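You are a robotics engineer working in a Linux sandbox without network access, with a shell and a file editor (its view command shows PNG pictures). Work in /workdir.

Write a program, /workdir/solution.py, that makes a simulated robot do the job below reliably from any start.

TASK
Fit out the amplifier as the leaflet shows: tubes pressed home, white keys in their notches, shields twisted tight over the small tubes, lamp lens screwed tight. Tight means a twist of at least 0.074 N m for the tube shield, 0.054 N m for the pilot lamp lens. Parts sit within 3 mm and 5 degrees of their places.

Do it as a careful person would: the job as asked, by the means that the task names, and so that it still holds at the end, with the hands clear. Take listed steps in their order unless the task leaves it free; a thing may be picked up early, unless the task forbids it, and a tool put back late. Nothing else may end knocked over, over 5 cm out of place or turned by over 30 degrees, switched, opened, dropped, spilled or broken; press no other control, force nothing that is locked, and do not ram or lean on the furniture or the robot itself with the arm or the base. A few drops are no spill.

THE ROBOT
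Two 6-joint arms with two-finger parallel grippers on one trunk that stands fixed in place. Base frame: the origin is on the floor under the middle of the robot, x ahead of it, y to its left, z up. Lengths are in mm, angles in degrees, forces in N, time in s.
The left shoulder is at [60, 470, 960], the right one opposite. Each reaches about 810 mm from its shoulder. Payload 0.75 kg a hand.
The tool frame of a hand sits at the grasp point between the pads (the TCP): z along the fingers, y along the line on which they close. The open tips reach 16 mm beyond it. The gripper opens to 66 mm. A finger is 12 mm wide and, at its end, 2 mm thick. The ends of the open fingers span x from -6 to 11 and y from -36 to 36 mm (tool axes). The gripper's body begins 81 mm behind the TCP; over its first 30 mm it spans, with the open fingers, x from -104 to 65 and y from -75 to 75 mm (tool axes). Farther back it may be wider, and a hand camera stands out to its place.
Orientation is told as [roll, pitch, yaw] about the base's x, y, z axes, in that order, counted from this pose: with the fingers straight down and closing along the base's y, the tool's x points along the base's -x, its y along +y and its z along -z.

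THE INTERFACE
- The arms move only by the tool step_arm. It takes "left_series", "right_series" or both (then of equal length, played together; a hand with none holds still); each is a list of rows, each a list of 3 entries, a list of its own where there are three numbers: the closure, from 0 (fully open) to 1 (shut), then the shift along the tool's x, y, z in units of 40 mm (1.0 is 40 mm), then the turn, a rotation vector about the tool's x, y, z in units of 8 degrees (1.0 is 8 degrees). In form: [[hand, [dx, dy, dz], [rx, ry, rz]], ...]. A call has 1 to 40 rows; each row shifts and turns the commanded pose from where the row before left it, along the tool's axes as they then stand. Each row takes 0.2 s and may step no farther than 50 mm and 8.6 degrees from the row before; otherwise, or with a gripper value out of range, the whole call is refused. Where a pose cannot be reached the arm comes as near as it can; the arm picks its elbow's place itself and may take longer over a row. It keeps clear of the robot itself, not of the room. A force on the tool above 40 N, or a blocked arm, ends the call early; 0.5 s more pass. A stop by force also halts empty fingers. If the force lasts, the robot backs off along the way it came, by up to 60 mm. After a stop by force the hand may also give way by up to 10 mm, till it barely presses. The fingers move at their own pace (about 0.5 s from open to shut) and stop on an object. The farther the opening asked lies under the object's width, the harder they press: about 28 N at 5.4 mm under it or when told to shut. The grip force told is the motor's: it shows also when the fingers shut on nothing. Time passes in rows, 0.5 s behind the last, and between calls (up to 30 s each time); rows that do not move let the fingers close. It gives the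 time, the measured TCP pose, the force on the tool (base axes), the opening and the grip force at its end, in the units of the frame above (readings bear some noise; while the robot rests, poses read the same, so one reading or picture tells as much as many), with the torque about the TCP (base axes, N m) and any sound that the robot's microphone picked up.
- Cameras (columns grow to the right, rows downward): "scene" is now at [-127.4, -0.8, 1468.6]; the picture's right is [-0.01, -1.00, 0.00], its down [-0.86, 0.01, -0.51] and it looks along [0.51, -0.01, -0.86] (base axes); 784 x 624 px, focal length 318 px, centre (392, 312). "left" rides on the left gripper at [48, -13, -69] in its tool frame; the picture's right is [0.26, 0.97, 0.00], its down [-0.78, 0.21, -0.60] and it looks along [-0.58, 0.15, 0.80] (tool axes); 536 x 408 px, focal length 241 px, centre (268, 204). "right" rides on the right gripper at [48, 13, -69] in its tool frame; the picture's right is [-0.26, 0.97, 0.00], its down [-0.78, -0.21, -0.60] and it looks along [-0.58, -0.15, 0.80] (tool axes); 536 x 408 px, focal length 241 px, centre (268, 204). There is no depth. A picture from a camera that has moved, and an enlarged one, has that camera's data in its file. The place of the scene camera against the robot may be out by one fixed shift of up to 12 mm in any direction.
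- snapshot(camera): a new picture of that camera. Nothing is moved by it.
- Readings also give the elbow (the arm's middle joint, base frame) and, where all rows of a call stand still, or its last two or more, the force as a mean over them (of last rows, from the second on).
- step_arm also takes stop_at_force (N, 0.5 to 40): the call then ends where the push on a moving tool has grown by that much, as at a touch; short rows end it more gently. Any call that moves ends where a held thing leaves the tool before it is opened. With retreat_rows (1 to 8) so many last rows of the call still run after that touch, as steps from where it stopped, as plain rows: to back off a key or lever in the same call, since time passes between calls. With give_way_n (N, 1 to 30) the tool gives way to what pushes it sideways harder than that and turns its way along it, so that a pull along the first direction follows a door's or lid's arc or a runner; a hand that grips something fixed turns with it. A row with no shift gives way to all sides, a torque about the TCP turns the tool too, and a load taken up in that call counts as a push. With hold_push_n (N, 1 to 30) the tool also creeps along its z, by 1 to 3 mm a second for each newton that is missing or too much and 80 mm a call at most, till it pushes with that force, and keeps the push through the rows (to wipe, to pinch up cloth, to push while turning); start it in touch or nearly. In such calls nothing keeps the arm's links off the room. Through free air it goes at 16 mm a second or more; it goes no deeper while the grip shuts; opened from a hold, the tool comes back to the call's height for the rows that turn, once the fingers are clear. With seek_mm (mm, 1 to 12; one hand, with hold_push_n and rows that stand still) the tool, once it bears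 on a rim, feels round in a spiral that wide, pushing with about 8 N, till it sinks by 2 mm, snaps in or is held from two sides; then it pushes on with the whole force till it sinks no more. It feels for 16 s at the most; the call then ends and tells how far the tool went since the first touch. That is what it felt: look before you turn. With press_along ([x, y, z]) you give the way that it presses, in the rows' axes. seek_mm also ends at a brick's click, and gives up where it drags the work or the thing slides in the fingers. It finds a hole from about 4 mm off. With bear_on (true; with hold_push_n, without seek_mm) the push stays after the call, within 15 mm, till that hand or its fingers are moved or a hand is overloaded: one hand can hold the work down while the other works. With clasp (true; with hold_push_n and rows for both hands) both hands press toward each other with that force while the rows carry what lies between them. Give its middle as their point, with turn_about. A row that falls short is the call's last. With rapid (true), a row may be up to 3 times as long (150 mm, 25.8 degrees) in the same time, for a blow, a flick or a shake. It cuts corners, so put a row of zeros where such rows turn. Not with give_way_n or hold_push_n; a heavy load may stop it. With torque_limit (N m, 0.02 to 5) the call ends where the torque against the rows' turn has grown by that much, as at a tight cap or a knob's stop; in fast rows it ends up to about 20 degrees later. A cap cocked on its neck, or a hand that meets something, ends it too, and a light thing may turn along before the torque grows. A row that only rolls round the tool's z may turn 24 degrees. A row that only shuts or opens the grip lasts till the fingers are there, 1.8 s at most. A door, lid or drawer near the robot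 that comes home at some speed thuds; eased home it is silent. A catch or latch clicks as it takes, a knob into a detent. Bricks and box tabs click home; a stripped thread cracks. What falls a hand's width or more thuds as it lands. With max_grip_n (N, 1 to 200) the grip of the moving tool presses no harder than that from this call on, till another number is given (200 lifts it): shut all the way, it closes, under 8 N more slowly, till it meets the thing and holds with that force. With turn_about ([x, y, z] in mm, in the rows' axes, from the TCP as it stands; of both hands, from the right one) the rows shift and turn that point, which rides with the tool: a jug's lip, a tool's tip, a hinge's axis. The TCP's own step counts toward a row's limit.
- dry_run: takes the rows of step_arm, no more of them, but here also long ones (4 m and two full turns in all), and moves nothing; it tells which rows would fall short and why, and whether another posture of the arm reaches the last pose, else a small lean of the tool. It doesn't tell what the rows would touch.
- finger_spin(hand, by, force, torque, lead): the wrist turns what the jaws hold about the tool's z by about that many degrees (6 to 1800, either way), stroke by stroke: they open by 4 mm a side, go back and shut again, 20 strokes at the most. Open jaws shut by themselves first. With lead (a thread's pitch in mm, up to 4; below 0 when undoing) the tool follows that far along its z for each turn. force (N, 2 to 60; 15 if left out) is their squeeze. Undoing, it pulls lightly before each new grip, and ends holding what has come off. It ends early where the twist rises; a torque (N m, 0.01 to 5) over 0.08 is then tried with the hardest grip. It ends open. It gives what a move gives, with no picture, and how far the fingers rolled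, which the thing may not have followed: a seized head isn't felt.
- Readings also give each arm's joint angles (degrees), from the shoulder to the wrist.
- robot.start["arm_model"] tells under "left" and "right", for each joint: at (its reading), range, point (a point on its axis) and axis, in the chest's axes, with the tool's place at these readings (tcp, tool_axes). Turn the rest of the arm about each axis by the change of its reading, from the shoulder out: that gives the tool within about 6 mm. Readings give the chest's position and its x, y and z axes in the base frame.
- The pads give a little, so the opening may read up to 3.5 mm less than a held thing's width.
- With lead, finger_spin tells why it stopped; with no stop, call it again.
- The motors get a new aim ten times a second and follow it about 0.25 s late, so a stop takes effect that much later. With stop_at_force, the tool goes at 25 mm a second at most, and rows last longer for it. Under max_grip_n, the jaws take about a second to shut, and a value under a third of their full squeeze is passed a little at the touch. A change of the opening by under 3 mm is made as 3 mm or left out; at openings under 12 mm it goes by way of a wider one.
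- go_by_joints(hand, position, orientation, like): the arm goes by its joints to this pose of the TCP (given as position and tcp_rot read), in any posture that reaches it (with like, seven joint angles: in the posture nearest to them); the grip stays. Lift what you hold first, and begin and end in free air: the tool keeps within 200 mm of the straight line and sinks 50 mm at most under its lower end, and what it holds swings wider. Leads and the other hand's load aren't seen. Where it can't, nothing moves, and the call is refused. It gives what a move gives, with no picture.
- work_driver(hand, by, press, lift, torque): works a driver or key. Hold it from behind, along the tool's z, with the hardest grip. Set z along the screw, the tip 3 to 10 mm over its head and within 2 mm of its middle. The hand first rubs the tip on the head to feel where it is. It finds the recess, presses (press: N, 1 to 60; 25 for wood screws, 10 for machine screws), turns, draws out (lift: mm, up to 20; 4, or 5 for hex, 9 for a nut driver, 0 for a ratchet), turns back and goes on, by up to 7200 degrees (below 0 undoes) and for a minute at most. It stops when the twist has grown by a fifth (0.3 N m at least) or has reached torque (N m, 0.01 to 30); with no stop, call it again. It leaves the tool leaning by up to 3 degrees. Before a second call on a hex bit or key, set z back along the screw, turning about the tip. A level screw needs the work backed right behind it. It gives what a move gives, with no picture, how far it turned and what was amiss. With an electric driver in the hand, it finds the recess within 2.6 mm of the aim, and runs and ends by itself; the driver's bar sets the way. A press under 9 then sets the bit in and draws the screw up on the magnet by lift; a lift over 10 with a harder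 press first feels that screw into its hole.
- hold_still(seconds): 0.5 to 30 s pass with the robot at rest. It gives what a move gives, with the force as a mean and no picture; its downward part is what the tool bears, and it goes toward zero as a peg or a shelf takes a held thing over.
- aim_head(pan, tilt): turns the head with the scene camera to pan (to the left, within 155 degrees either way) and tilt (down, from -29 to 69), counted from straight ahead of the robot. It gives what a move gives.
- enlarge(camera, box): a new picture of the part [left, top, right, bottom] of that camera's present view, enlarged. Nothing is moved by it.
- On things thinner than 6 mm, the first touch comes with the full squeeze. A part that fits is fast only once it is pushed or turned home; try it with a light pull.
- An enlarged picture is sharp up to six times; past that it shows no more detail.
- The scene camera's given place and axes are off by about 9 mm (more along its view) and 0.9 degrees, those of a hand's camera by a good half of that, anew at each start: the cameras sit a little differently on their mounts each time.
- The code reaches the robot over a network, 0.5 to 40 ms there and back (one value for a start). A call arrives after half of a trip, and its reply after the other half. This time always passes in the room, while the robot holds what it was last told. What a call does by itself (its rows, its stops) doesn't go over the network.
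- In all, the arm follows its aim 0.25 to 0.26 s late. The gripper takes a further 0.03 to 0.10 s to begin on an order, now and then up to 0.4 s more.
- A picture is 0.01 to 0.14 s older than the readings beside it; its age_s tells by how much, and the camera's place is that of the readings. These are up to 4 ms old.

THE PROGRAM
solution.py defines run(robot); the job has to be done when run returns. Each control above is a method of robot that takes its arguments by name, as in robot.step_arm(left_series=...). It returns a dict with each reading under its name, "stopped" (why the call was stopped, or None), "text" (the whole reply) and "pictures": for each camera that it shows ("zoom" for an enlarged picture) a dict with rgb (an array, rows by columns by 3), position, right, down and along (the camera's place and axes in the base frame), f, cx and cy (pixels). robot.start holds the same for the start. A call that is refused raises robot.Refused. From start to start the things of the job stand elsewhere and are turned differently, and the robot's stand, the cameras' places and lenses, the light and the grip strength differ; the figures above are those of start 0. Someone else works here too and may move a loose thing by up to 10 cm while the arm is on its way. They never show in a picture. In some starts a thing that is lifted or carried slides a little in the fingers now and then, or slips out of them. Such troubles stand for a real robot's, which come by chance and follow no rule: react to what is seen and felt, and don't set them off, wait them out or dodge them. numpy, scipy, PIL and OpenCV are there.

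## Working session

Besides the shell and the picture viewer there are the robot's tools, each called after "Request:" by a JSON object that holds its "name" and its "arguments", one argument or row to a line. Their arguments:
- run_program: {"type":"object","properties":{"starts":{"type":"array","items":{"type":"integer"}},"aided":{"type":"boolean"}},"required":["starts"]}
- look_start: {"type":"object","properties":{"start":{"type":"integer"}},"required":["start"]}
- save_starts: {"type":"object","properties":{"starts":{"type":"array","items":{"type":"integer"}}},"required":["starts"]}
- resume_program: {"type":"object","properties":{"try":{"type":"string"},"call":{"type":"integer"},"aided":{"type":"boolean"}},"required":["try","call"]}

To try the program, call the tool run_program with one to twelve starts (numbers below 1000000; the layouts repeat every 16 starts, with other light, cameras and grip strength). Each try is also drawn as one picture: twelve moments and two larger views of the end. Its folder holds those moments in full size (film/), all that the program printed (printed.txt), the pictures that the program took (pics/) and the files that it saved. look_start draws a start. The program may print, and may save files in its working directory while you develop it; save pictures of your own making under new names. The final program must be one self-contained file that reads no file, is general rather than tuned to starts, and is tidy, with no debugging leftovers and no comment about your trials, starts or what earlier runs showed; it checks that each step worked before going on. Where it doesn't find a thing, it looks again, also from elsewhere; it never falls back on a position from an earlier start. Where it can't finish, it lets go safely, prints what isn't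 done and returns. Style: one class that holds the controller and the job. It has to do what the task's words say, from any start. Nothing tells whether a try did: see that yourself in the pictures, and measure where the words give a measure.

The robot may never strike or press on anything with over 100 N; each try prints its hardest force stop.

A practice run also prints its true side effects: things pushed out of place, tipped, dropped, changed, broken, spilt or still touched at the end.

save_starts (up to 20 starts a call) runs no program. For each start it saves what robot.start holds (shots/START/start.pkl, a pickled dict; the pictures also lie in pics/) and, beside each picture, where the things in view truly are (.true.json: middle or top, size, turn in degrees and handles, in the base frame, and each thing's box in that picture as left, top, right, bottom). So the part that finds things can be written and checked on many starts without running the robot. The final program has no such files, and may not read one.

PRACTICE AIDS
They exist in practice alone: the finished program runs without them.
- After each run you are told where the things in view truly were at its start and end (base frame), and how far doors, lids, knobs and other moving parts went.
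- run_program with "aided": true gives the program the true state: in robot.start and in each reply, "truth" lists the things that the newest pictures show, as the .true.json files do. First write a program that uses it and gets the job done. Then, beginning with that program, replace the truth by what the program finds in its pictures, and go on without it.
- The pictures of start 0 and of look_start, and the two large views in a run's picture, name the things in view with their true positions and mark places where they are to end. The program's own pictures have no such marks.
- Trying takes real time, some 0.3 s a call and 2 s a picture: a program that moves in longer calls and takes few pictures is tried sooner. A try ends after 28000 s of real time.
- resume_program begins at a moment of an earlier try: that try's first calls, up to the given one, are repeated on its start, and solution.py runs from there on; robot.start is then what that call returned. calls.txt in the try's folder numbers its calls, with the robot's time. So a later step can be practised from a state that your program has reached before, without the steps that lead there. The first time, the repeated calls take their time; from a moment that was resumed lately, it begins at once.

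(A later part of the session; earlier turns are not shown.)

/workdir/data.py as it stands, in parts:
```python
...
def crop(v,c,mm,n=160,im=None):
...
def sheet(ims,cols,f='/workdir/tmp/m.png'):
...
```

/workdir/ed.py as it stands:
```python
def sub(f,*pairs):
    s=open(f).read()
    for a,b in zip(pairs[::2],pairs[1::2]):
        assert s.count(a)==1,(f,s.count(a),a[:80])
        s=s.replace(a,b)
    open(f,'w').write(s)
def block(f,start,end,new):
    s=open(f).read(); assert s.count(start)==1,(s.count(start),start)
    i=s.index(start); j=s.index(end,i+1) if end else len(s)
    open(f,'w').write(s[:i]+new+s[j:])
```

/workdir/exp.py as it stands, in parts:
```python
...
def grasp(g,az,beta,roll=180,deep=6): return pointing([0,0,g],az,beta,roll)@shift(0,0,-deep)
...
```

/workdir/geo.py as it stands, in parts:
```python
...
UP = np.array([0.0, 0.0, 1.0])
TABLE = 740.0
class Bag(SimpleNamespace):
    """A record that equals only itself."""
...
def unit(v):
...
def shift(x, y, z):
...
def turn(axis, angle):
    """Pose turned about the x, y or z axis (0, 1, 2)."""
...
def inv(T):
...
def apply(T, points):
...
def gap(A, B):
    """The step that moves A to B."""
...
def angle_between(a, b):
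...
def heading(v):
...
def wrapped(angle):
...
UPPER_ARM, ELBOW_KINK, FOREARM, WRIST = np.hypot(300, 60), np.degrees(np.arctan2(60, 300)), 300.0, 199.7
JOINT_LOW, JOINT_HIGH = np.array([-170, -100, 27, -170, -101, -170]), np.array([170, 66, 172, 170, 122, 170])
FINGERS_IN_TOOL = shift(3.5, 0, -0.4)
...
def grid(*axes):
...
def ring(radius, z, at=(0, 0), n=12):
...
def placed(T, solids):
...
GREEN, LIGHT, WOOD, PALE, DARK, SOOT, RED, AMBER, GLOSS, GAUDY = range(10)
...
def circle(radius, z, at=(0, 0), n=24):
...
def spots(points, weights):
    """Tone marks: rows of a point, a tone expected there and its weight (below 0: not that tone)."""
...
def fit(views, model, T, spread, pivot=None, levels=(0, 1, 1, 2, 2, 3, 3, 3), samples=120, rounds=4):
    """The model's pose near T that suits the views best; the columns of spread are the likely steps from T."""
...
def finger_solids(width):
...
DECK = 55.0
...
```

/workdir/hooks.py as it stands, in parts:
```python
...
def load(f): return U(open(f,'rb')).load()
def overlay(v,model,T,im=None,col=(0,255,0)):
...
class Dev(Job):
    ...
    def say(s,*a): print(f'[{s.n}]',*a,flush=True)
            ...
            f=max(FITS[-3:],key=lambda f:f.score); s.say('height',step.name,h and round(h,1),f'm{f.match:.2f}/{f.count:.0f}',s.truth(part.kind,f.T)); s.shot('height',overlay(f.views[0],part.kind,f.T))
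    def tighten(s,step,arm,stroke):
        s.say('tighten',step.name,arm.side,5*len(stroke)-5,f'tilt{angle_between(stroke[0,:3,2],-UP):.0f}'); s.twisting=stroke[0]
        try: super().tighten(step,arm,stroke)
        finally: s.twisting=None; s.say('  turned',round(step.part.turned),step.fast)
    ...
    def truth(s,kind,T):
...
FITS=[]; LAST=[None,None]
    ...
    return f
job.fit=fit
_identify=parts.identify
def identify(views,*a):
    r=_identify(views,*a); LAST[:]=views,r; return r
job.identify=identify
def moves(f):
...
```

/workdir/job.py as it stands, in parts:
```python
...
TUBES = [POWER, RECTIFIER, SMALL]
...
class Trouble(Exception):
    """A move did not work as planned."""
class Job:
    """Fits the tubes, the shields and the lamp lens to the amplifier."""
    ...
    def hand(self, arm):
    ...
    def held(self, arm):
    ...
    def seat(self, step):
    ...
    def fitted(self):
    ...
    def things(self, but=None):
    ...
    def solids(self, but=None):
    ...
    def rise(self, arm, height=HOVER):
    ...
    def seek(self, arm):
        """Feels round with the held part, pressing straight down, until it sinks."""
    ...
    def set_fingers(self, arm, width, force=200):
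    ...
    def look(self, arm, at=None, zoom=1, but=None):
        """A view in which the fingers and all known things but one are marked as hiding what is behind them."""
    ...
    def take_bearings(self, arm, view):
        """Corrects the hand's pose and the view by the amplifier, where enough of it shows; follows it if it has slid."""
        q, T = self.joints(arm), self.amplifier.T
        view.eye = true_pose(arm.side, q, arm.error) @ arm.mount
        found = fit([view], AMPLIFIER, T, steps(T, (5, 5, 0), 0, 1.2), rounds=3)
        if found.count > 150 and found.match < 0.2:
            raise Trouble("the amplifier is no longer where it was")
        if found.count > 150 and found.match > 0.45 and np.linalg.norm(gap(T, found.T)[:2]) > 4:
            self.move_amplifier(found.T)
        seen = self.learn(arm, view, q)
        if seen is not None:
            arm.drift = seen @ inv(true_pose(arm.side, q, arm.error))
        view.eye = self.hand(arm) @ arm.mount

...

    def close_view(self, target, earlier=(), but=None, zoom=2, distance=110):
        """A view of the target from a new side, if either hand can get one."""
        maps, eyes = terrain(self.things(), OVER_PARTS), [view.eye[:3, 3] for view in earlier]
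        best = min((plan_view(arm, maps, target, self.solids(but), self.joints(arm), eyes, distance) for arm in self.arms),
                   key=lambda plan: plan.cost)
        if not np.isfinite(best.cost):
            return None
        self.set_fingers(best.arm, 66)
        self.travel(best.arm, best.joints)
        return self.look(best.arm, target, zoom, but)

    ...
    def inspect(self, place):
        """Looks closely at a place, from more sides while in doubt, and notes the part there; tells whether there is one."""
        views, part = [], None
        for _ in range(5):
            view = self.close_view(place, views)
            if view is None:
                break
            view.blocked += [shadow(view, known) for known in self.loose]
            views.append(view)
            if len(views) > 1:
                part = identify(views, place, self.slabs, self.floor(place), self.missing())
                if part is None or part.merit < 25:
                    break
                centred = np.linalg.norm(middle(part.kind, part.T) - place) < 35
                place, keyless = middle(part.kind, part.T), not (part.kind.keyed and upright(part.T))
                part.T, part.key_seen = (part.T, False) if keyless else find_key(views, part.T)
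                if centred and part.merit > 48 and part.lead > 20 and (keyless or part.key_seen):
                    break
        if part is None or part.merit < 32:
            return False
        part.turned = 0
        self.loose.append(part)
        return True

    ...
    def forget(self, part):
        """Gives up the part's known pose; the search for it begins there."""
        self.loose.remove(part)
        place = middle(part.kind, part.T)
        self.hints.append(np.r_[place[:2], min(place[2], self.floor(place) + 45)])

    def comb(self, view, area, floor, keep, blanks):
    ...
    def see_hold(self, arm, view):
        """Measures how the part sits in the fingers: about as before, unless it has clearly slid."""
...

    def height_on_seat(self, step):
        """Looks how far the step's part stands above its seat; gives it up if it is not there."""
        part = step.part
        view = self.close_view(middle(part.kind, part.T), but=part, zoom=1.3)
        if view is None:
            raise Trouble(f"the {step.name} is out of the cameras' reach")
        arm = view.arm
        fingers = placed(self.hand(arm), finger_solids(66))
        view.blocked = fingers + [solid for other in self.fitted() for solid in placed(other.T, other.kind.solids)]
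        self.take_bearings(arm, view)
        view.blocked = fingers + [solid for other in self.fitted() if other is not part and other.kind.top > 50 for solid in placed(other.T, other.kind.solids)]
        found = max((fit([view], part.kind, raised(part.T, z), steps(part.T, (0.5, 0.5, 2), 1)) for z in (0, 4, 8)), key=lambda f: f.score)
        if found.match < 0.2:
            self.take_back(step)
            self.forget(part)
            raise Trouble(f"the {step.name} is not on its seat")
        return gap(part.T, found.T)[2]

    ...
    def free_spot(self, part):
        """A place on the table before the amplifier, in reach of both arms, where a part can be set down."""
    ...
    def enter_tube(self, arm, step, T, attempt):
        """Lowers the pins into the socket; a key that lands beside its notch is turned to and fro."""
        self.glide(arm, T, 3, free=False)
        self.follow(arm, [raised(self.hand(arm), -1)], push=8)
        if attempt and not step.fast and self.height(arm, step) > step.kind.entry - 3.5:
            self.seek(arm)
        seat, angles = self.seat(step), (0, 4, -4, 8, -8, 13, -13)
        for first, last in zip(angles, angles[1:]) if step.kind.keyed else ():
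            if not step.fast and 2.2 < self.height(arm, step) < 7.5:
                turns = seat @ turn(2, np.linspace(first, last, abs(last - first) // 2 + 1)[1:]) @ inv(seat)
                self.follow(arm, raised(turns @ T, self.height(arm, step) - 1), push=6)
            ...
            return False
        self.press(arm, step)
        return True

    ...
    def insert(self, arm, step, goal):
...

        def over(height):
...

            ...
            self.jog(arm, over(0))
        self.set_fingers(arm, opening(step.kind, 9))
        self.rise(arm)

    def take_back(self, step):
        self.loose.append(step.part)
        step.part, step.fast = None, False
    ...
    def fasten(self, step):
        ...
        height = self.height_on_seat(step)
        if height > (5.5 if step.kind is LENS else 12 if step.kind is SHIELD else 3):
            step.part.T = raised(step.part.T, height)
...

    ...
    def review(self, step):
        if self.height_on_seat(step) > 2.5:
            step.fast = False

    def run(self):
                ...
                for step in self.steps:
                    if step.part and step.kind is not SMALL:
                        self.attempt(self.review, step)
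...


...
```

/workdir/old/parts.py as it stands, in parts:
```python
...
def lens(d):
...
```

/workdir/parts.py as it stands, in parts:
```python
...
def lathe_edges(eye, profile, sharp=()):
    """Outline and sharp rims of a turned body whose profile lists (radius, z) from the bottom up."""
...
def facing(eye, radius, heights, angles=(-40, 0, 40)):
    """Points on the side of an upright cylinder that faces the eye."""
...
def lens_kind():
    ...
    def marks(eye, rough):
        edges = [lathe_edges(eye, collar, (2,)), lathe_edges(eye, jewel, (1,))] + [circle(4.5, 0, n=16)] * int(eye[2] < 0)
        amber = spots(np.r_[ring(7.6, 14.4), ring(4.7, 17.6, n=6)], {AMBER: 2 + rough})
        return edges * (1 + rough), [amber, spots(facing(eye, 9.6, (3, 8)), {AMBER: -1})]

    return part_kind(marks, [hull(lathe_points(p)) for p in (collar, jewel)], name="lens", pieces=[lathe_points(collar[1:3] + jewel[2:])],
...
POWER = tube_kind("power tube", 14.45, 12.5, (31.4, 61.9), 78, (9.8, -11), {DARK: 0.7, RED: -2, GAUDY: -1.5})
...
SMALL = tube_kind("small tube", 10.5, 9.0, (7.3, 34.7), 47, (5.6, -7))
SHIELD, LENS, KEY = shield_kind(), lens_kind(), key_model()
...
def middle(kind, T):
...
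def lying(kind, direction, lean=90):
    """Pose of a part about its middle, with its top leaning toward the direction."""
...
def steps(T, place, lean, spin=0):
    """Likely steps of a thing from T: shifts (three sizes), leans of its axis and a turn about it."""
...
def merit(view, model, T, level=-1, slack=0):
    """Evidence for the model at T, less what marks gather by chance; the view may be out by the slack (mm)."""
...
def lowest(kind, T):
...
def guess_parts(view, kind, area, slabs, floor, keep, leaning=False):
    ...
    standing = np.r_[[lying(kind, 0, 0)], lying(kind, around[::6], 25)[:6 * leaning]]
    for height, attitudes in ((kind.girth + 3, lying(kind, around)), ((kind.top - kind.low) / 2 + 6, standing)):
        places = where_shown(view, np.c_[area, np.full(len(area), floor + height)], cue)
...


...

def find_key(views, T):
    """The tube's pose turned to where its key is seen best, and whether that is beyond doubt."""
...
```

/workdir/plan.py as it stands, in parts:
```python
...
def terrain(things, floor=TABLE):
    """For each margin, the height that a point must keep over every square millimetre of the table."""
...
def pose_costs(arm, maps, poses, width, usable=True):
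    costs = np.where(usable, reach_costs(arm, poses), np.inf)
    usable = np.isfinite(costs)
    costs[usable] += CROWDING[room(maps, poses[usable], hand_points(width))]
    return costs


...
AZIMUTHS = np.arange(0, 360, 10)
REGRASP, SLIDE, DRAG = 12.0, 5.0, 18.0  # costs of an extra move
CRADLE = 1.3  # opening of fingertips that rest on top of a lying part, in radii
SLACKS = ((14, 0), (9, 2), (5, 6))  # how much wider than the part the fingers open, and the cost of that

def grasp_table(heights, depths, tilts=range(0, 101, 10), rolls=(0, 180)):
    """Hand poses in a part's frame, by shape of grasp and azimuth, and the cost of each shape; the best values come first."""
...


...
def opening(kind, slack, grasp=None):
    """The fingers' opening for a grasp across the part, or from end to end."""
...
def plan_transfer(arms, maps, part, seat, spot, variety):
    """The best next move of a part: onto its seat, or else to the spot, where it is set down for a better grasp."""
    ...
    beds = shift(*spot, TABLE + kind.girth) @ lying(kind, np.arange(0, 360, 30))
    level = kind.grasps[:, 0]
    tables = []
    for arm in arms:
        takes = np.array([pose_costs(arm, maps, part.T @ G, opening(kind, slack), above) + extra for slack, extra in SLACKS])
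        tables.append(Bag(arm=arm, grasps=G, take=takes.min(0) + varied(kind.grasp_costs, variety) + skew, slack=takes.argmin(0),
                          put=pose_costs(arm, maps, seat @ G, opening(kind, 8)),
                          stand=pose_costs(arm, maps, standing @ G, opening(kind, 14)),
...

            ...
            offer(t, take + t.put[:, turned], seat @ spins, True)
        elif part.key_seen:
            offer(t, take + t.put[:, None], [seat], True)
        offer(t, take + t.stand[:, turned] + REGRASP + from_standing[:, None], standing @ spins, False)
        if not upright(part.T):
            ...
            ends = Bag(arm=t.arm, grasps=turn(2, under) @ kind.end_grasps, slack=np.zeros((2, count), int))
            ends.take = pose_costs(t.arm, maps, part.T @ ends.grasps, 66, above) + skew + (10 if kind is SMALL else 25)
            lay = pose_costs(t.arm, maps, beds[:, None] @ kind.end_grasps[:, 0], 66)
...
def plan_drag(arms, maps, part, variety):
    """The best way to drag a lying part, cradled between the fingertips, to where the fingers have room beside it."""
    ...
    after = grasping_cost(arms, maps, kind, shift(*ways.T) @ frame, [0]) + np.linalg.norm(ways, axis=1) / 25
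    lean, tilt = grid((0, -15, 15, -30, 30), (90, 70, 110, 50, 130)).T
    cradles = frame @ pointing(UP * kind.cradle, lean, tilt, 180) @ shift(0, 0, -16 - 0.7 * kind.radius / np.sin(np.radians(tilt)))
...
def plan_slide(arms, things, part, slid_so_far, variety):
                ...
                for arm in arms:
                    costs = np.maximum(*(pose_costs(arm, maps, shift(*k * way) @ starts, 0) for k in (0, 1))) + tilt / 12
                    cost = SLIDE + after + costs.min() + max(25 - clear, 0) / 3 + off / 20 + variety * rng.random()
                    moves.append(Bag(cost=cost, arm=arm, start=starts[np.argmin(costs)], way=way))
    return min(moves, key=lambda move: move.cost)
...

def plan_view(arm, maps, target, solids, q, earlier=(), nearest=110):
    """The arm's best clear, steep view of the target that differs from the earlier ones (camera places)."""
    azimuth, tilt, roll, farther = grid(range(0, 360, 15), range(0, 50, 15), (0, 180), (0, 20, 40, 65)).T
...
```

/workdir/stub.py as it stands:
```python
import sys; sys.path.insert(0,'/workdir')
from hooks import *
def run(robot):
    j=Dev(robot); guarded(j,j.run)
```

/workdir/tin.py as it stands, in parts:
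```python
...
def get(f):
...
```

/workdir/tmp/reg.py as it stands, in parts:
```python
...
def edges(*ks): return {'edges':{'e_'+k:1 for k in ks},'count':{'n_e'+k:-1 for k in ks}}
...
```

Request:
{"name": "resume_program", "arguments": {
  "try": "042_start23",
  "call": 559
}}

```text
start 23: the program ran to its end; ended at 793 s after 19 calls; force stops 0; side effects: none; picture: runs/044_start23/film.png
truly, at the start (base frame, mm): amplifier chassis middle [570.0, -65.0, 801.0], turned -90.0 degrees; power tube middle [582.0, 313.0, 793.0], turned -50.0 degrees; power tube middle [582.0, 246.0, 793.0], turned -145.0 degrees; rectifier tube middle [637.0, 171.0, 755.0], turned -17.0 degrees; small glass tube middle [523.0, 315.0, 779.0], turned -90.0 degrees; small glass tube middle [482.0, 335.0, 750.0], turned -9.0 degrees; small glass tube middle [473.0, 200.0, 750.0], turned 146.0 degrees; tube shield middle [480.0, -265.0, 753.0], turned 164.0 degrees; tube shield middle [512.0, -346.0, 763.0], turned 59.0 degrees; tube shield middle [622.0, -310.0, 761.0], turned -70.0 degrees; pilot lamp lens middle [536.0, -396.0, 758.0], turned -149.0 degrees
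truly, at the end (base frame, mm): amplifier chassis middle [570.0, -65.0, 801.0], turned -90.0 degrees; power tube middle [606.0, -7.0, 841.0], turned -90.0 degrees; power tube middle [606.0, -65.0, 841.0], turned -89.0 degrees; rectifier tube middle [606.0, -123.0, 835.0], turned -85.0 degrees; small glass tube middle [507.0, 316.0, 779.0], turned -91.0 degrees; small glass tube middle [468.0, 335.0, 750.0], turned -1.0 degrees; small glass tube middle [463.0, 199.0, 750.0], turned 165.0 degrees; tube shield middle [480.0, -265.0, 753.0], turned 164.0 degrees; tube shield middle [512.0, -346.0, 763.0], turned 59.0 degrees; tube shield middle [622.0, -310.0, 761.0], turned -70.0 degrees; pilot lamp lens middle [536.0, -396.0, 758.0], turned -149.0 degrees; blue plug middle [789.0, 386.0, 751.0], turned 0.0 degrees; blue plug middle [749.0, 386.0, 751.0], turned 0.0 degrees; red plug middle [711.0, 386.0, 751.0], turned 0.0 degrees; red plug middle [671.0, 386.0, 751.0], turned 0.0 degrees; fuzzbox cover middle [865.0, 420.0, 608.0], turned -90.0 degrees
[559] [779.5 596.9 940.7]
[565] 58 [59.1 41.4] 41.4 [782.8 598.4 877.7] t: 781.1
[566] 62 [63.8 37.7] 39.0 [785.9 598.8 844.3] t: 782.1
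[567] 64 [65.3 37.3] 37.8 [784.8 598.  829.2] t: 783.0
[568] 66 [67.3 36. ] 36.6 [784.2 597.8 812.5] t: 784.0
[569] 67 [68.2 35.2] 36.0 [784.4 597.7 806.8] t: 784.9
[570] 68 [68.7 35.2] 35.4 [784.  597.1 801.3] t: 785.8
[571] 69 [69.5 35.2] 34.8 [782.1 597.4 791.3] t: 786.9
[572] 70 [70.1 35.4] 34.2 [780.9 597.2 783.6] t: 787.8
[573] 72 [70.2 35.8] 33.0 [780.5 597.1 781.2] t: 788.6
[574] 66 [67.1 38.8] 36.6 [777.2 596.2 796.9] t: 789.7
[575] 60 [61.3 41.7] 40.2 [779.6 597.3 848.6] t: 790.8
[576] gbj 66 [-10.   66.4  36.   -0.4  30.    0.4]
[577] gbj 68 [-10.   68.5  35.3  -0.5  30.3   0.4]
[578] gbj 69.5 [-9.9 70.1 35.2 -0.5 30.3  0.4]
[578] END t 793.2 cpu 1 troubles 0 ['small tube 1', 'small tube 2', 'small tube 3', 'tube shield 1', 'tube shield 2', 'tube shield 3', 'pilot lamp lens']
.                                                                                                                                                                                                                                                                                                                                                                                                                                                                                                                                                                                                                                                                                                                                                                                                                                                                                                                                                                                                                                                                                                                                                                                                                                                                                                                                                                                                                                                                                                                                                            .
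```

```bash
cd /workdir && cp stub.py solution.py && mkdir -p old/c9 && cp geo.py parts.py plan.py job.py hooks.py old/c9/ && cat > tmp/e.py <<'E'
from ed import *
sub('geo.py','np.array([170, 66, 172, 170, 122, 170])','np.array([170, 70, 172, 170, 122, 170])')
sub('plan.py','''66, above) + skew + (10''','''66, np.abs(wrapped(AZIMUTHS)) <= 60) + skew + (10''',
'grid((0, -15, 15, -30, 30), (90, 70, 110, 50, 130))','grid(range(-45, 46, 15), (90, 70, 110, 50, 130, 38, 142))')
E
./py tmp/e.py; cat > tmp/far2.py <<'E'
from hooks import *
st,p=load('tmp/far.pkl'); j=Job(Bag(start={})); vars(j).update(st); j.loose.append(p); step=j.steps[5]
T0=p.T.copy()
for kind in (SMALL,POWER,SHIELD,LENS):
  p.kind=kind; step=[s for s in j.steps if s.kind is kind][-1]; old=step.part; step.part=None
  for c in ((687,133),(680,160),(700,200)):
    out=[]
    for h in range(-28,330,45):
        p.T=shift(*c,TABLE+kind.girth)@lying(kind,h); maps=terrain(j.things(p))
        m=plan_transfer(j.arms,maps,p,j.seat(step),j.free_spot(p),0); d=plan_drag(j.arms,maps,p,0) if not m.cost<30 else None
        out.append(f"{h}:{'E' if abs(m.grasp[2,1])>.7 else ''}{m.first:.0f}/{m.cost:.0f}"+(f' D{d.cost:.0f}' if d else ''))
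    print(kind.name,c,round(np.hypot(c[0]-60,c[1]-470)),*out,flush=True)
  step.part=old
E
./py tmp/far2.py
```

```text
small tube (687, 133) 712 -28:inf/inf Dinf 17:inf/inf Dinf 62:inf/inf Dinf 107:22/23 152:14/15 197:inf/inf Dinf 242:inf/inf Dinf 287:inf/inf D78
small tube (680, 160) 693 -28:inf/inf D39 17:34/61 D42 62:25/28 107:14/15 152:7/8 197:14/16 242:26/35 Dinf 287:34/60 D41
small tube (700, 200) 695 -28:inf/inf D37 17:37/64 D40 62:24/28 107:15/16 152:4/5 197:10/12 242:23/26 287:34/60 D41
power tube (687, 133) 712 -28:inf/inf Dinf 17:inf/inf Dinf 62:25/65 Dinf 107:16/29 152:7/19 197:20/36 Dinf 242:26/66 Dinf 287:inf/inf Dinf
power tube (680, 160) 693 -28:inf/inf Dinf 17:26/63 Dinf 62:22/36 Dinf 107:6/19 152:5/17 197:10/24 242:25/51 Dinf 287:26/63 D44
power tube (700, 200) 695 -28:inf/inf D37 17:inf/inf D44 62:22/36 D41 107:7/20 152:2/15 197:6/18 242:25/50 Dinf 287:23/60 D41
shield (687, 133) 712 -28:inf/inf Dinf 17:29/54 Dinf 62:33/39 Dinf 107:16/17 152:8/8 197:24/25 242:34/63 Dinf 287:43/68 D47
shield (680, 160) 693 -28:inf/inf Dinf 17:25/46 D40 62:21/23 107:9/9 152:5/7 197:12/13 242:23/25 287:24/45 D42
shield (700, 200) 695 -28:inf/inf D37 17:24/49 D38 62:19/21 107:11/11 152:3/4 197:7/8 242:21/23 287:25/47 D41
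lens (687, 133) 712 -28:inf/inf D40 17:inf/inf Dinf 62:inf/inf Dinf 107:inf/inf D35 152:59/80 D33 197:inf/inf D35 242:inf/inf Dinf 287:inf/inf D47
lens (680, 160) 693 -28:inf/inf D38 17:inf/inf D40 62:inf/inf Dinf 107:30/50 D31 152:13/27 197:inf/inf D32 242:inf/inf Dinf 287:inf/inf D40
lens (700, 200) 695 -28:inf/inf D37 17:inf/inf D39 62:inf/inf D44 107:inf/inf D31 152:6/20 197:17/37 D30 242:inf/inf D40 287:inf/inf D40
```

```bash
cd /workdir && ls runs/042_start17/inspect_1* | head -20; V=1 W=170 ./lg.sh 042_start17 1060 1400 | grep "inspect" | head -12; ./py m.py 1 1072 runs/042_start17/o1078_inspect.jpg
```

```text
runs/042_start17/inspect_100.pkl
runs/042_start17/inspect_1078.pkl
runs/042_start17/inspect_1126.pkl
runs/042_start17/inspect_117.pkl
runs/042_start17/inspect_1270.pkl
runs/042_start17/inspect_129.pkl
runs/042_start17/inspect_1367.pkl
runs/042_start17/inspect_144.pkl
runs/042_start17/inspect_156.pkl
runs/042_start17/inspect_1570.pkl
runs/042_start17/inspect_168.pkl
runs/042_start17/inspect_184.pkl
[1078] inspect [457 -175 808] 2 lens m19 [460 -142 800] tilt0 REJECT 
[1126] inspect [462 -144 805] 2 lens m20 l12 [463 -146 802] tilt75 REJECT 
[1270] inspect [380 553 750] 2 lens m1 l4 [394 556 753] tilt105 REJECT 
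[1367] inspect [462 -147 805] 2 lens m19 l18 [463 -145 801] tilt90 REJECT 
```

View /workdir/tmp/m.png

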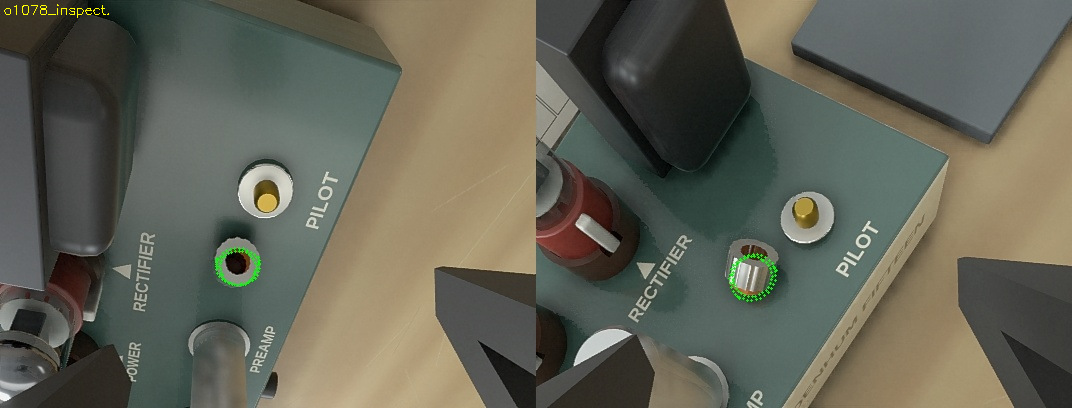

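```bash
cd /workdir && cat > tmp/e.py <<'E'
from ed import *
sub('plan.py','tilts=range(0, 101, 10)','tilts=(*range(0, 101, 10), 115, 130, 145)')
sub('parts.py','''        edges = [lathe_edges(eye, collar, (2,)), lathe_edges(eye, jewel, (1,))] + [circle(4.5, 0, n=16)] * int(eye[2] < 0)
        amber = spots(np.r_[ring(7.6, 14.4), ring(4.7, 17.6, n=6)], {AMBER: 2 + rough})
        return edges * (1 + rough), [amber, spots(facing(eye, 9.6, (3, 8)), {AMBER: -1})]
''','''        edges = [lathe_edges(eye, collar, (1, 2)), lathe_edges(eye, jewel, (1,))]
        tones = [spots(np.r_[ring(7.6, 14.4), ring(4.7, 17.6, n=6)], {AMBER: 2 + rough}), spots(facing(eye, 9.6, (3, 8)), {AMBER: -1})]
        if eye[2] < 0:
            edges.append(circle(4.5, -0.1, n=16))
            tones += [spots(ring(2.5, -0.1, n=6), {DARK: 1}), spots(ring(7, -0.1), {PALE: 0.5})]
        return edges * (1 + rough), tones
''')
E
./py tmp/e.py; ./py tmp/far2.py; cat > tmp/l.py <<'E'
from tin import *
for f in (1078,1126,1367):
    views,place,slabs=get(f'runs/042_start17/inspect_{f}.pkl')
    fs=[fit(views,LENS,T,steps(T,(3,3,2),8),middle(LENS,T)) for T in shift(461,-144,806)@lying(LENS,np.arange(0,360,30),137)]
    b=max(fs,key=lambda f:f.score); T=b.T
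    print(middle(LENS,T),angle_between(T[:3,2],UP),heading(T[:3,2]),lowest(LENS,T),b.match,[round(merit(w,LENS.rough,T,slack=1.2)) for w in views],[round(merit(w,LENS,T,slack=1.2)) for w in views])
    ims=globals().get('ims',[])
    for v in views: ims+=[crop(v,middle(LENS,T),18,260),crop(v,middle(LENS,T),18,260,overlay(v,LENS,T))]
sheet(ims,4)
E
./py tmp/l.py
```

```text
small tube (687, 133) 712 -28:18/38 Dinf 17:inf/inf Dinf 62:inf/inf Dinf 107:22/23 152:14/15 197:inf/inf Dinf 242:inf/inf Dinf 287:29/52 D40
small tube (680, 160) 693 -28:12/28 17:22/45 D38 62:25/28 107:14/15 152:7/8 197:14/16 242:26/35 Dinf 287:19/39 D37
small tube (700, 200) 695 -28:11/27 17:19/35 D36 62:24/28 107:15/16 152:4/5 197:10/12 242:23/26 287:23/42 D37
power tube (687, 133) 712 -28:inf/inf Dinf 17:35/73 Dinf 62:25/65 Dinf 107:16/29 152:7/19 197:20/36 Dinf 242:26/66 Dinf 287:38/75 Dinf
power tube (680, 160) 693 -28:16/42 Dinf 17:15/48 D38 62:22/36 Dinf 107:6/19 152:5/17 197:10/24 242:25/51 Dinf 287:21/54 D36
power tube (700, 200) 695 -28:13/40 D34 17:18/49 D34 62:22/36 D41 107:7/20 152:2/15 197:6/18 242:25/50 Dinf 287:15/49 D38
shield (687, 133) 712 -28:18/32 Dinf 17:29/54 Dinf 62:33/39 Dinf 107:16/17 152:8/8 197:24/25 242:34/63 Dinf 287:24/45 D37
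shield (680, 160) 693 -28:11/26 17:17/39 D37 62:21/23 107:9/9 152:5/7 197:12/13 242:23/25 287:14/33 D35
shield (700, 200) 695 -28:11/26 17:14/32 D34 62:19/21 107:11/11 152:3/4 197:7/8 242:21/23 287:18/36 D35
lens (687, 133) 712 -28:33/55 D36 17:inf/inf D41 62:inf/inf Dinf 107:inf/inf D35 152:59/80 D33 197:inf/inf D35 242:inf/inf Dinf 287:inf/inf D39
lens (680, 160) 693 -28:10/28 17:inf/inf D37 62:inf/inf Dinf 107:30/50 D31 152:13/27 197:inf/inf D32 242:inf/inf Dinf 287:28/50 D36
lens (700, 200) 695 -28:10/28 17:24/46 D35 62:inf/inf D44 107:inf/inf D31 152:6/20 197:17/37 D30 242:inf/inf D40 287:inf/inf D36
[ 462.  -143.5  803. ] 137.05994511664827 90.47367846119687 793.800026769261 0.5291568109452134 [65, 69] [37, 39]
[ 461.9 -144.1  803.5] 138.611429505176 90.11754806353203 794.247573000114 0.4559336056945924 [55, 57] [32, 34]
[ 462.1 -143.9  803. ] 136.9105547041656 91.32044329644552 793.76379348609 0.49165985740647455 [56, 65] [33, 36]
```

View /workdir/tmp/m.png

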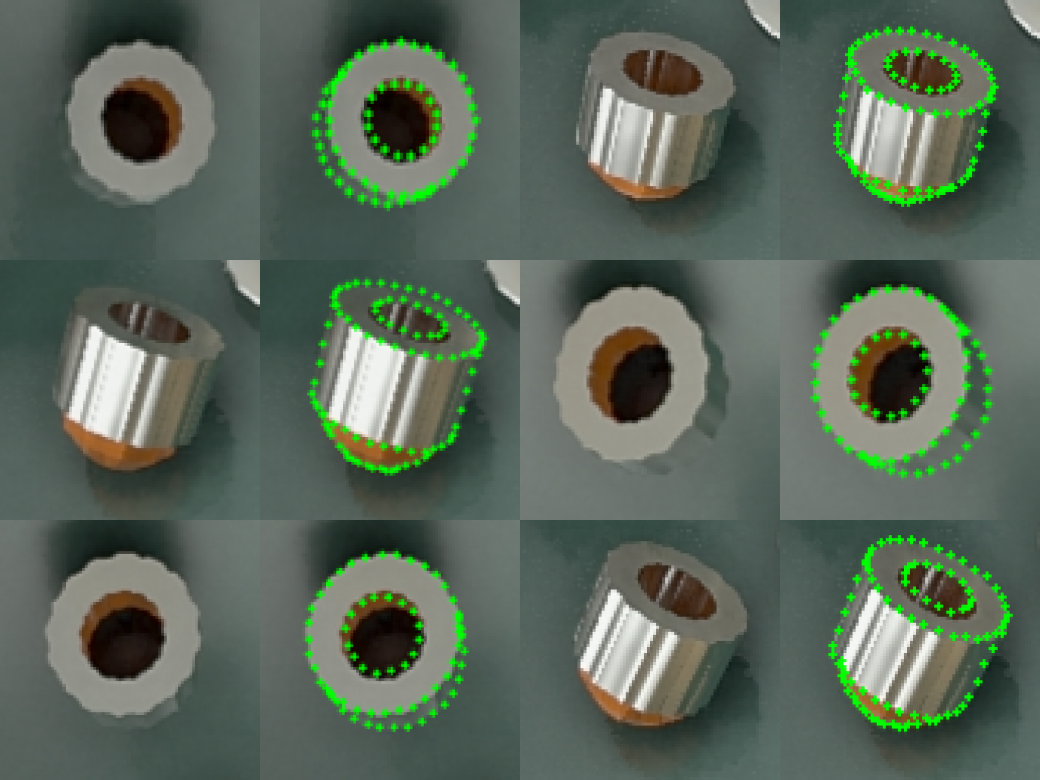

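```bash
cd /workdir && cat > tmp/k.py <<'E'
from data import *
import re
rows=[]
for d in sorted(glob.glob('runs/04[012]_start*')):
    for l in open(d+'/printed.txt'):
        m=re.match(r'\[(\d+)\] inspect .*? (\d) (?:power tube|rectifier) m\d+ l\w+ \[(.*?)\] tilt\d+ +key (-?\d+) (\w+) .* key(-?\d+)',l)
        if m and os.path.exists(f'{d}/inspect_{m[1]}.pkl'):
            vs,_,_=load(f'{d}/inspect_{m[1]}.pkl'); c=np.array(m[3].split(),float)
            az=[round(abs(wrapped(heading(v['eye'][:3,3]-c)-int(m[4])))) for v in vs]; el=[round(angle_between(unit(v['eye'][:3,3]-c),UP)) for v in vs]
            rows.append((min(az),int(m[6]),m[5],az,el,d[5:],m[1]))
rows.sort()
for lo,hi in ((0,30),(30,50),(50,65),(65,80),(80,100),(100,181)):
    print(lo,hi,[r[1] if r[2]=='True' else f'({r[1]})' for r in rows if lo<=r[0]<hi])
for r in rows:
    if abs(r[1])>2: print(r)
E
./py tmp/k.py
```

```text
0 30 ['(-5)', '(-5)', 1, 0, 1, 0, 0, 0, -1, -3, 0, 0, 0, 1, 0, -1, 0, 0, 1, 1, 0, 0, 1, 0]
30 50 [-2, 1, -2, 2, 0, -1, 0, 1, 1, -2, 1, 1, 2, 1, 2, 0, 1, 1, 0, 0, 1, 0, 3]
50 65 [1, '(0)', 0, -3, -1, 0, 0, 4, '(1)']
65 80 []
80 100 [-13]
100 181 []
(1, -5, 'False', [110, 145, 165, 1, 105], [28, 27, 55, 13, 55], '041_start19', '128')
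(1, -5, 'False', [110, 146, 165, 1, 105], [28, 27, 55, 13, 55], '042_start19', '130')
(13, -3, 'True', [125, 13, 66], [26, 30, 41], '042_start22', '148')
(49, 3, 'True', [49, 71], [27, 27], '041_start22', '467')
(55, -3, 'True', [55, 173, 64], [27, 27, 30], '042_start22', '406')
(57, 4, 'True', [62, 178, 57], [28, 27, 27], '042_start23', '514')
(81, -13, 'True', [81, 173, 84], [29, 28, 28], '042_start17', '304')
```

```bash
cd /workdir && cat > tmp/e.py <<'E'
from ed import *
sub('parts.py',
'''    for height, attitudes in ((kind.girth + 3, lying(kind, around)), ((kind.top - kind.low) / 2 + 6, standing)):''',
'''    fallen = np.vstack([lying(kind, around, lean) for lean in ((90, 137) if kind is LENS else (90,))])  # the lens can rest on its jewel
    for height, attitudes in ((kind.girth + 3, fallen), ((kind.top - kind.low) / 2 + 6, standing)):''')
block('parts.py','def find_key(',None,'''def faces_key(view, T, within):
    return abs(heading(-apply(inv(T), view.eye[:3, 3]))) < within


def fit_key(views, T):
    return fit(views, KEY, T, steps(T, 0.3, 0, 4), levels=(1, 2, 3, 3), samples=48).T


def find_key(views, T):
    """The tube's pose turned to where its key is seen best, and whether that is beyond doubt."""
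    angles = np.arange(0, 360, 4)
    merits = np.array([sum(merit(view, KEY.rough, P, 1) for view in views) for P in T @ turn(2, angles)])
    rival = merits[np.abs(wrapped(angles - angles[np.argmax(merits)])) > 30].max()
    T = fit_key(views, T @ turn(2, angles[np.argmax(merits)]))
    return T, merits.max() > max(rival, 0) + 14 and any(faces_key(view, T, 48) for view in views)
''')
sub('plan.py',
'''def plan_view(arm, maps, target, solids, q, earlier=(), nearest=110):
    """The arm's best clear, steep view of the target that differs from the earlier ones (camera places)."""''',
'''def plan_view(arm, maps, target, solids, q, earlier, nearest, side):
    """The arm's best clear, steep view of the target that differs from the earlier ones (camera places); from the side (a heading) if given."""''',
'''    usable = np.isfinite(costs)
    costs[usable] += [30''','''    if side is not None:
        costs += np.interp(np.abs(wrapped(heading(eyes - target) - side)), (20, 50, 90), (0, 20, 30))
    usable = np.isfinite(costs)
    costs[usable] += [30''',
'''    level = kind.grasps[:, 0]
''','''    level = kind.grasps[:, 0]
    blind = kind.keyed * np.interp(np.abs(heading(-apply(G, [(48, 0, -69)])[..., 0, :])), (45, 90), (0, 2))
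''',
'put=pose_costs(arm, maps, seat @ G, opening(kind, 8)),','put=pose_costs(arm, maps, seat @ G, opening(kind, 8)) + blind,',
'''                    costs = np.maximum(*(pose_costs(arm, maps, shift(*k * way) @ starts, 0) for k in (0, 1))) + tilt / 12''',
'''                    costs = np.maximum(*(pose_costs(arm, maps, shift(*k * way) @ starts, 0) for k in (0, BACKLASH))) + tilt / 12''',
'start=starts[np.argmin(costs)], way=way))','start=starts[np.argmin(costs)], way=BACKLASH * way))',
'''CRADLE = 1.3''','''BACKLASH = 1.3  # how much farther than the holder the fingertips in its hole must go
CRADLE = 1.3''')
sub('job.py',
'''but=None, zoom=2, distance=110):''','''but=None, zoom=2, distance=110, side=None):''',
'eyes, distance) for arm','eyes, distance, side) for arm',
'''        views, part = [], None
        for _ in range(5):
            view = self.close_view(place, views)''','''        views, part, side = [], None, None
        for _ in range(5):
            view = self.close_view(place, views, side=side)''',
'''                if centred and part.merit > 48''','''                side = None if keyless or part.key_seen else heading(-part.T[:3, 0])
                if centred and part.merit > 48''',
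'''        if part.key_seen:
            keyed = fit([view], KEY, T, steps(T, 0.2, 0, 3), levels=(1, 2, 3, 3), samples=48).T
''','''        if part.key_seen and faces_key(view, T, 60):
            keyed = fit_key([view], T)
''',
'''        seat, angles = self.seat(step), (0, 4, -4, 8, -8, 13, -13)''','''        seat, angles = self.seat(step), (0, 2, -2, 2, -2, -5, -8, -11, -6, -1, 2, 5, 8, 11)''',
'''np.linspace(first, last, abs(last - first) // 2 + 1)[1:]''','''np.linspace(first, last, 4)[1:]''',
'''        self.seek(arm)
        return self.height(arm, step) < 5
''','''        self.seek(arm)
        self.see_hold(arm, self.look(arm, T[:3, 3], 1.2, arm.part))
        return self.height(arm, step) < 5.5 and np.hypot(*gap(self.seat(step), self.held(arm))[:2]) < 3.5
''',
'''        self.loose.remove(part)
        step.part, arm.part, part.T = part, None, self.amplifier.T @ goal
''','''        self.loose.remove(part)
        askew = step.kind.keyed and abs(gap(over(0), self.hand(arm))[5]) > 3
        step.part, arm.part, part.T = part, None, self.amplifier.T @ goal
''',
'''        self.set_fingers(arm, opening(step.kind, 9))
        self.rise(arm)
''','''        self.set_fingers(arm, opening(step.kind, 9))
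        self.rise(arm)
        if askew:
            self.check_key(step)
''',
'''        if self.height_on_seat(step) > 2.5:
            step.fast = False''','''        """Looks again at a shield or the lens. A tube needs no second look: it does not come loose without a pop."""
        if self.height_on_seat(step) > 2.5:
            step.fast = False''',
'if step.part and step.kind is not SMALL:','if step.part and step.kind not in TUBES:',
'''(5.5 if step.kind is LENS else 12 if step.kind is SHIELD else 3)''','''(12 if step.kind is SHIELD else 5.5)''')
block('job.py','    def height_on_seat(','        found = max((fit(','''    def view_on_seat(self, step, side=None):
        """A close view of the step's part, set right by the amplifier."""
        part = step.part
        view = self.close_view(middle(part.kind, part.T), but=part, zoom=1.3, side=side)
        if view is None:
            raise Trouble(f"the {step.name} is out of the cameras' reach")
        fingers = placed(self.hand(view.arm), finger_solids(66))
        view.blocked = fingers + self.solids(self.amplifier)
        self.take_bearings(view.arm, view)
        view.blocked = fingers + [s for other in self.fitted() if other is not part and other.kind.top > 50 for s in placed(other.T, other.kind.solids)]
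        return view

    def check_key(self, step):
        """A seated tube does not turn, so one that sits askew in its notch has to be fitted again."""
        T = fit_key([self.view_on_seat(step, heading(-step.part.T[:3, 0]))], step.part.T)
        if abs(gap(step.part.T, T)[5]) > 3.8:
            step.part.T = T
            self.take_back(step)

    def height_on_seat(self, step):
        """Looks how far the step's part stands above its seat; gives it up if it is not there."""
        part, view = step.part, self.view_on_seat(step)
''')
E
./py tmp/e.py; n=$(grep -B1 "amplifier is no longer" runs/042_start20/printed.txt | head -1 | sed 's/\[\([0-9]*\)\].*/\1/'); V=1 W=200 ./lg.sh 042_start20 $((n-30)) $((n+10)); grep REFUSED runs/04[012]*/printed.txt | cut -c1-330
```

```text
[383] hold 41 34 36 [0.8 0.2 -0.5 -0 -0.6 0 ] | [-2 -0.6 1.1] tilt 1/0
[383] learn left m0.66 n212 [-0.4 -0.2 0.5 0.1 0.1 0.1]
[386] p0 [1.5 -0 1 -0.1 -0.1 0.2] F[0.6 -1.2 -0.6] M[0.01, 0.06, 0.07] w19.6 g30.5
[387] p8 [2.1 0.2 0.1 -0 -0.2 -0 ] F[-4.8 2.1 12.4] M[0.18, 0.12, 0.08] w19.6 g31.0
[388] heard: snap
[388] p15 [1.8 0.6 -1 0 -0 0.1] F[-7.3 5.2 21 ] M[0.09, -0.14, 0.01] w19.6 g31.0
[389] p0 [1.5 0.5 -0.7 -0 0.3 0.2] F[-5.2 4.1 1.7] M[0.02, -0.06, -0.16] w19.6 g31.4
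[391] take small left cost 7/7 depth9 beta80 -> seat
[397] follow m0.41/197 [-0.4 -0.2 -0.3] | [-1 -0.4 -0.1] tilt 90/89
[399] follow m0.38/197 [-0.2 0.2 -0.3] | [-0.7 -0.6 0.3] tilt 90/90
[403] took F[-1 -0.6 -1.6] M[0.0, -0.02, 0.0] w19.3 g30.6 [0.1 0 -1.4 0.1 0.2 -0 ]
[411] hold 29 36 34 [0.5 0.4 -0 0.2 -0.2 -0 ] | [-0.6 -0.2 0.7] tilt 1/1
[411] learn left m0.00 n0 None
[413] hold 27 33 35 [0.4 0.1 0.4 0.2 0.1 -0 ] | [-1.1 0.2 0.6] tilt 1/0
Trouble: the amplifier is no longer where it was
[413] recover
[421] hold 38 40 41 [0.1 -0.2 0.1 -0.4 0.1 -0 ] | [0.4 -0.4 0.3] tilt 91/91
runs/042_start20/printed.txt:[652] REFUSED go_by_joints it found no way there; nothing moved
runs/042_start20/printed.txt:[654] REFUSED go_by_joints it found no way there; nothing moved
```

```bash
cd /workdir && grep -h "  learn" runs/04[12]*/printed.txt | grep None | awk '{print $4,$5}' | sort | uniq -c | sort -k2 | tr '\n' ';' | sed 's/  */ /g'; grep -h "  learn" runs/04[12]*/printed.txt | wc -l; V=1 W=200 ./lg.sh 042_start20 640 665;  ./py m.py 3 536 runs/042_start20/o0411_hold.jpg runs/042_start20/o0413_hold.jpg runs/042_start22/o0645_align.jpg
```

```text
 38 m0.00 n0; 1 m0.20 n0; 1 m0.23 n0; 1 m0.27 n0; 1 m0.28 n237; 1 m0.34 n447; 1 m0.37 n66; 1 m0.38 n399; 1 m0.38 n45; 2 m0.40 n0; 1 m0.44 n87; 1 m0.46 n67; 1 m0.46 n92; 1 m0.47 n69; 1 m0.48 n32; 1 m0.49 n84; 1 m0.49 n94; 1 m0.50 n119; 1 m0.50 n5; 1 m0.50 n82; 1 m0.50 n90; 1 m0.50 n94; 1 m0.50 n96; 2 m0.51 n78; 1 m0.53 n106; 1 m0.53 n114; 1 m0.53 n56; 1 m0.53 n8; 1 m0.53 n95; 1 m0.54 n114; 1 m0.54 n59; 1 m0.55 n104; 1 m0.55 n52; 1 m0.56 n50; 1 m0.56 n72; 1 m0.58 n23; 1 m0.59 n36; 1 m0.60 n28; 1 m0.60 n36; 1 m0.61 n38; 1 m0.61 n41; 1 m0.61 n66; 1 m0.62 n17; 1 m0.62 n32; 1 m0.67 n28; 1 m0.68 n110; 1 m0.68 n5; 1 m0.69 n93; 1 m0.70 n62; 1 m0.74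 n4; 1 m0.74 n5; 1 m0.75 n62; 1 m0.77 n5; 1 m0.77 n61; 1 m0.78 n100; 1 m0.78 n114; 1 m0.80 n38; 1 m0.80 n71; 1 m0.86 n5; 1 m0.88 n23; 1 m0.89 n7; 1 m0.90 n20; 1 m0.90 n5; 1 m0.90 n8; 1 m0.92 n23; 1 m0.94 n1; 1 m0.95 n3; 1 m0.99 n1;236
[643] follow m0.62/139 [1 -0.1 -0 ] | [-1 0.4 -0.3] tilt 91/91
[645] follow m0.56/142 [-0 0.1 0.3] | [-1 0.3 -0.6] tilt 91/91
[651] took F[3 1.9 -1.5] M[0.01, 0.05, 0.03] w25.8 g30.8 [0.2 0 0.3 0.1 -0.2 0 ]
[652] REFUSED go_by_joints it found no way there; nothing moved
[654] REFUSED go_by_joints it found no way there; nothing moved
[661] hold 55 56 58 [-0.3 -0.1 -0.5 -0 0.1 0 ] | [-0.4 -0.1 0.9] tilt 2/1
[661] learn right m0.62 n32 None
[663] hold 59 57 57 [0.2 0.1 -0 0.3 -0.3 -0 ] | [-1 -0.4 0.3] tilt 1/0
[663] learn right m0.54 n134 [-0.8 -0.1 0.3 0 -0.3 -0.1]
[665] p0 [-1 -0.2 11.4 -0.2 0.3 0.3] F[-5.9 -6.6 -1 ] M[0.12, -0.08, 0.03] w25.8 g31.1
```

View /workdir/tmp/m.png

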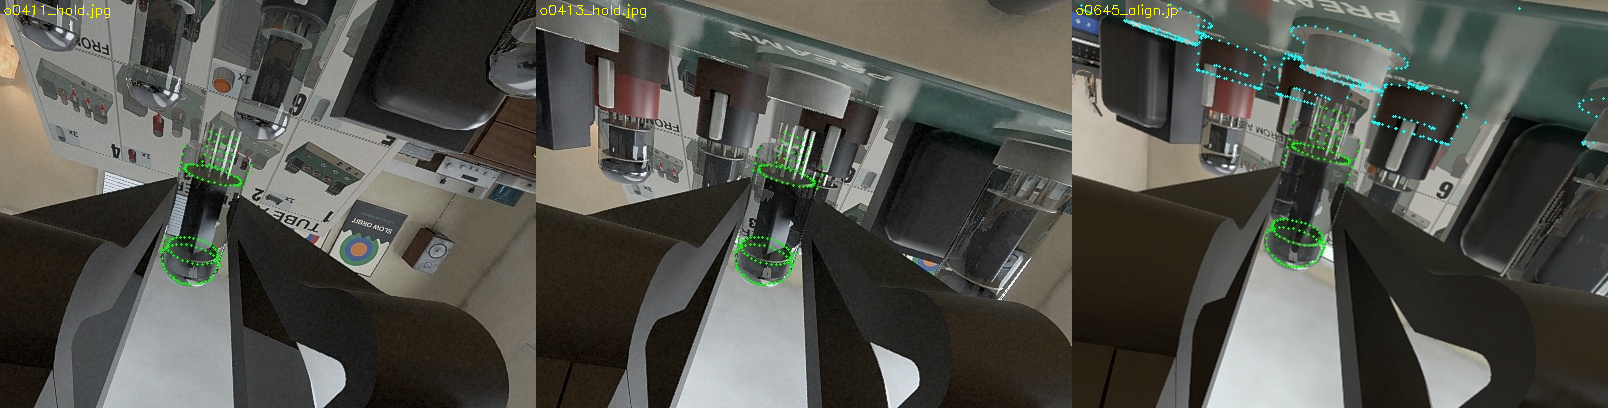

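```bash
cd /workdir && cat > tmp/e.py <<'E'
from ed import *
sub('job.py','''        if found.count > 150 and found.match < 0.2:''','''        if found.count > 150 and found.match < 0.2 and view.eye[2, 3] > TABLE + DECK + 50:''')
sub('hooks.py','''    def tighten(s,step''','''    def check_key(s,step):
        p=step.part; T=p.T; super().check_key(step); s.say('check_key',gap(T,FITS[-1].T),step.fast,s.truth(p.kind,T))
    def tighten(s,step''','job.fit=fit','job.fit=fit\n_fk=parts.fit_key\ndef fit_key(v,T):\n    T=_fk(v,T); FITS.append(Bag(T=T,match=.15+merit(v[0],KEY,T),count=1,score=0,views=v)); return T\njob.fit_key=fit_key')
E
./py tmp/e.py; cat > build.py <<'E'
import re
doc='"""Fits out the tube amplifier: finds the parts with the cameras, presses the tubes home, twists the shields and the lamp lens tight."""\n'
s=doc+open('geo.py').read()
for f in ('parts','plan','job'): s+='\n\n'+re.sub(r'^from \w+ import \*\n\n','',open(f+'.py').read())
open('final.py','w').write(s)
E
./py build.py; ./py -c "import final"; wc final.py; (time ./py tplan.py 8 9 10 11 12 14 15 6) 2>&1 | tail -14; cp stub.py solution.py
```

```text
 1788 11494 91276 final.py
 8: po8/16 po0^0/2 re0^0/2 sm0/0 sm0/1 sm(D24S13)SLIDE[25,14]/144^0/0 sh0/6 sh4/6 sh1/3 le5/6
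 6: po3/5 po0^0/0 re(D27Sinf)DRAG[-105,0]/inf2^0/2 sm(D24S13)SLIDE[25,14]/168/8 sm(D23S12)SLIDE[-14,25]/184/5 sm(D35S63)23w9/29 sh2/3 sh2/3 sh8/10 le2/2
 9: po1/2 po1/2 re2/5 sm0/0 sm2/2 sm(D23S9)SLIDE[25,-14]/222/2 sh2/4 sh3/4 sh9/11 le2/2
10: po1/1 po6w9^0/0 re2/6 sm0/0 sm4/4 sm(D31S11)SLIDE[-0,-29]/144/4 sh0/2 sh(D25Sinf)10/12 sh(D24Sinf)12/13 le2/3
11: po3/3 po2/6 re(D24S7)SLIDE[-25,-14]/581^0/1 sm0/0 sm0/0 sm8w9/8 sh6/8 sh8/10 sh5/7 le4/5
12: po1/2 po(D22S10)SLIDE[-14,-25]/173^0/0 re2/6 sm0/0 sm0/0 sm0/0 sh3/5 sh4/5 sh2/4 le4/5
14: po3/3 po(D20S11)SLIDE[14,-25]/164w9^0/0 re0^0/1 sm0/0 sm0/0 sm5/5 sh0/2 sh0/2 sh4/6 le2/3
15: po0/1 po0^0/0 re(DinfS16)SLIDE[-25,-14]/229_1^0/3 sm4/4 sm9/9 sm(D27Sinf)DRAG[-45,0]/304/4 sh4/14 sh1/4 sh4/6 le4/4

real	1m29.106s
user	2m41.613s
sys	0m5.155s
```

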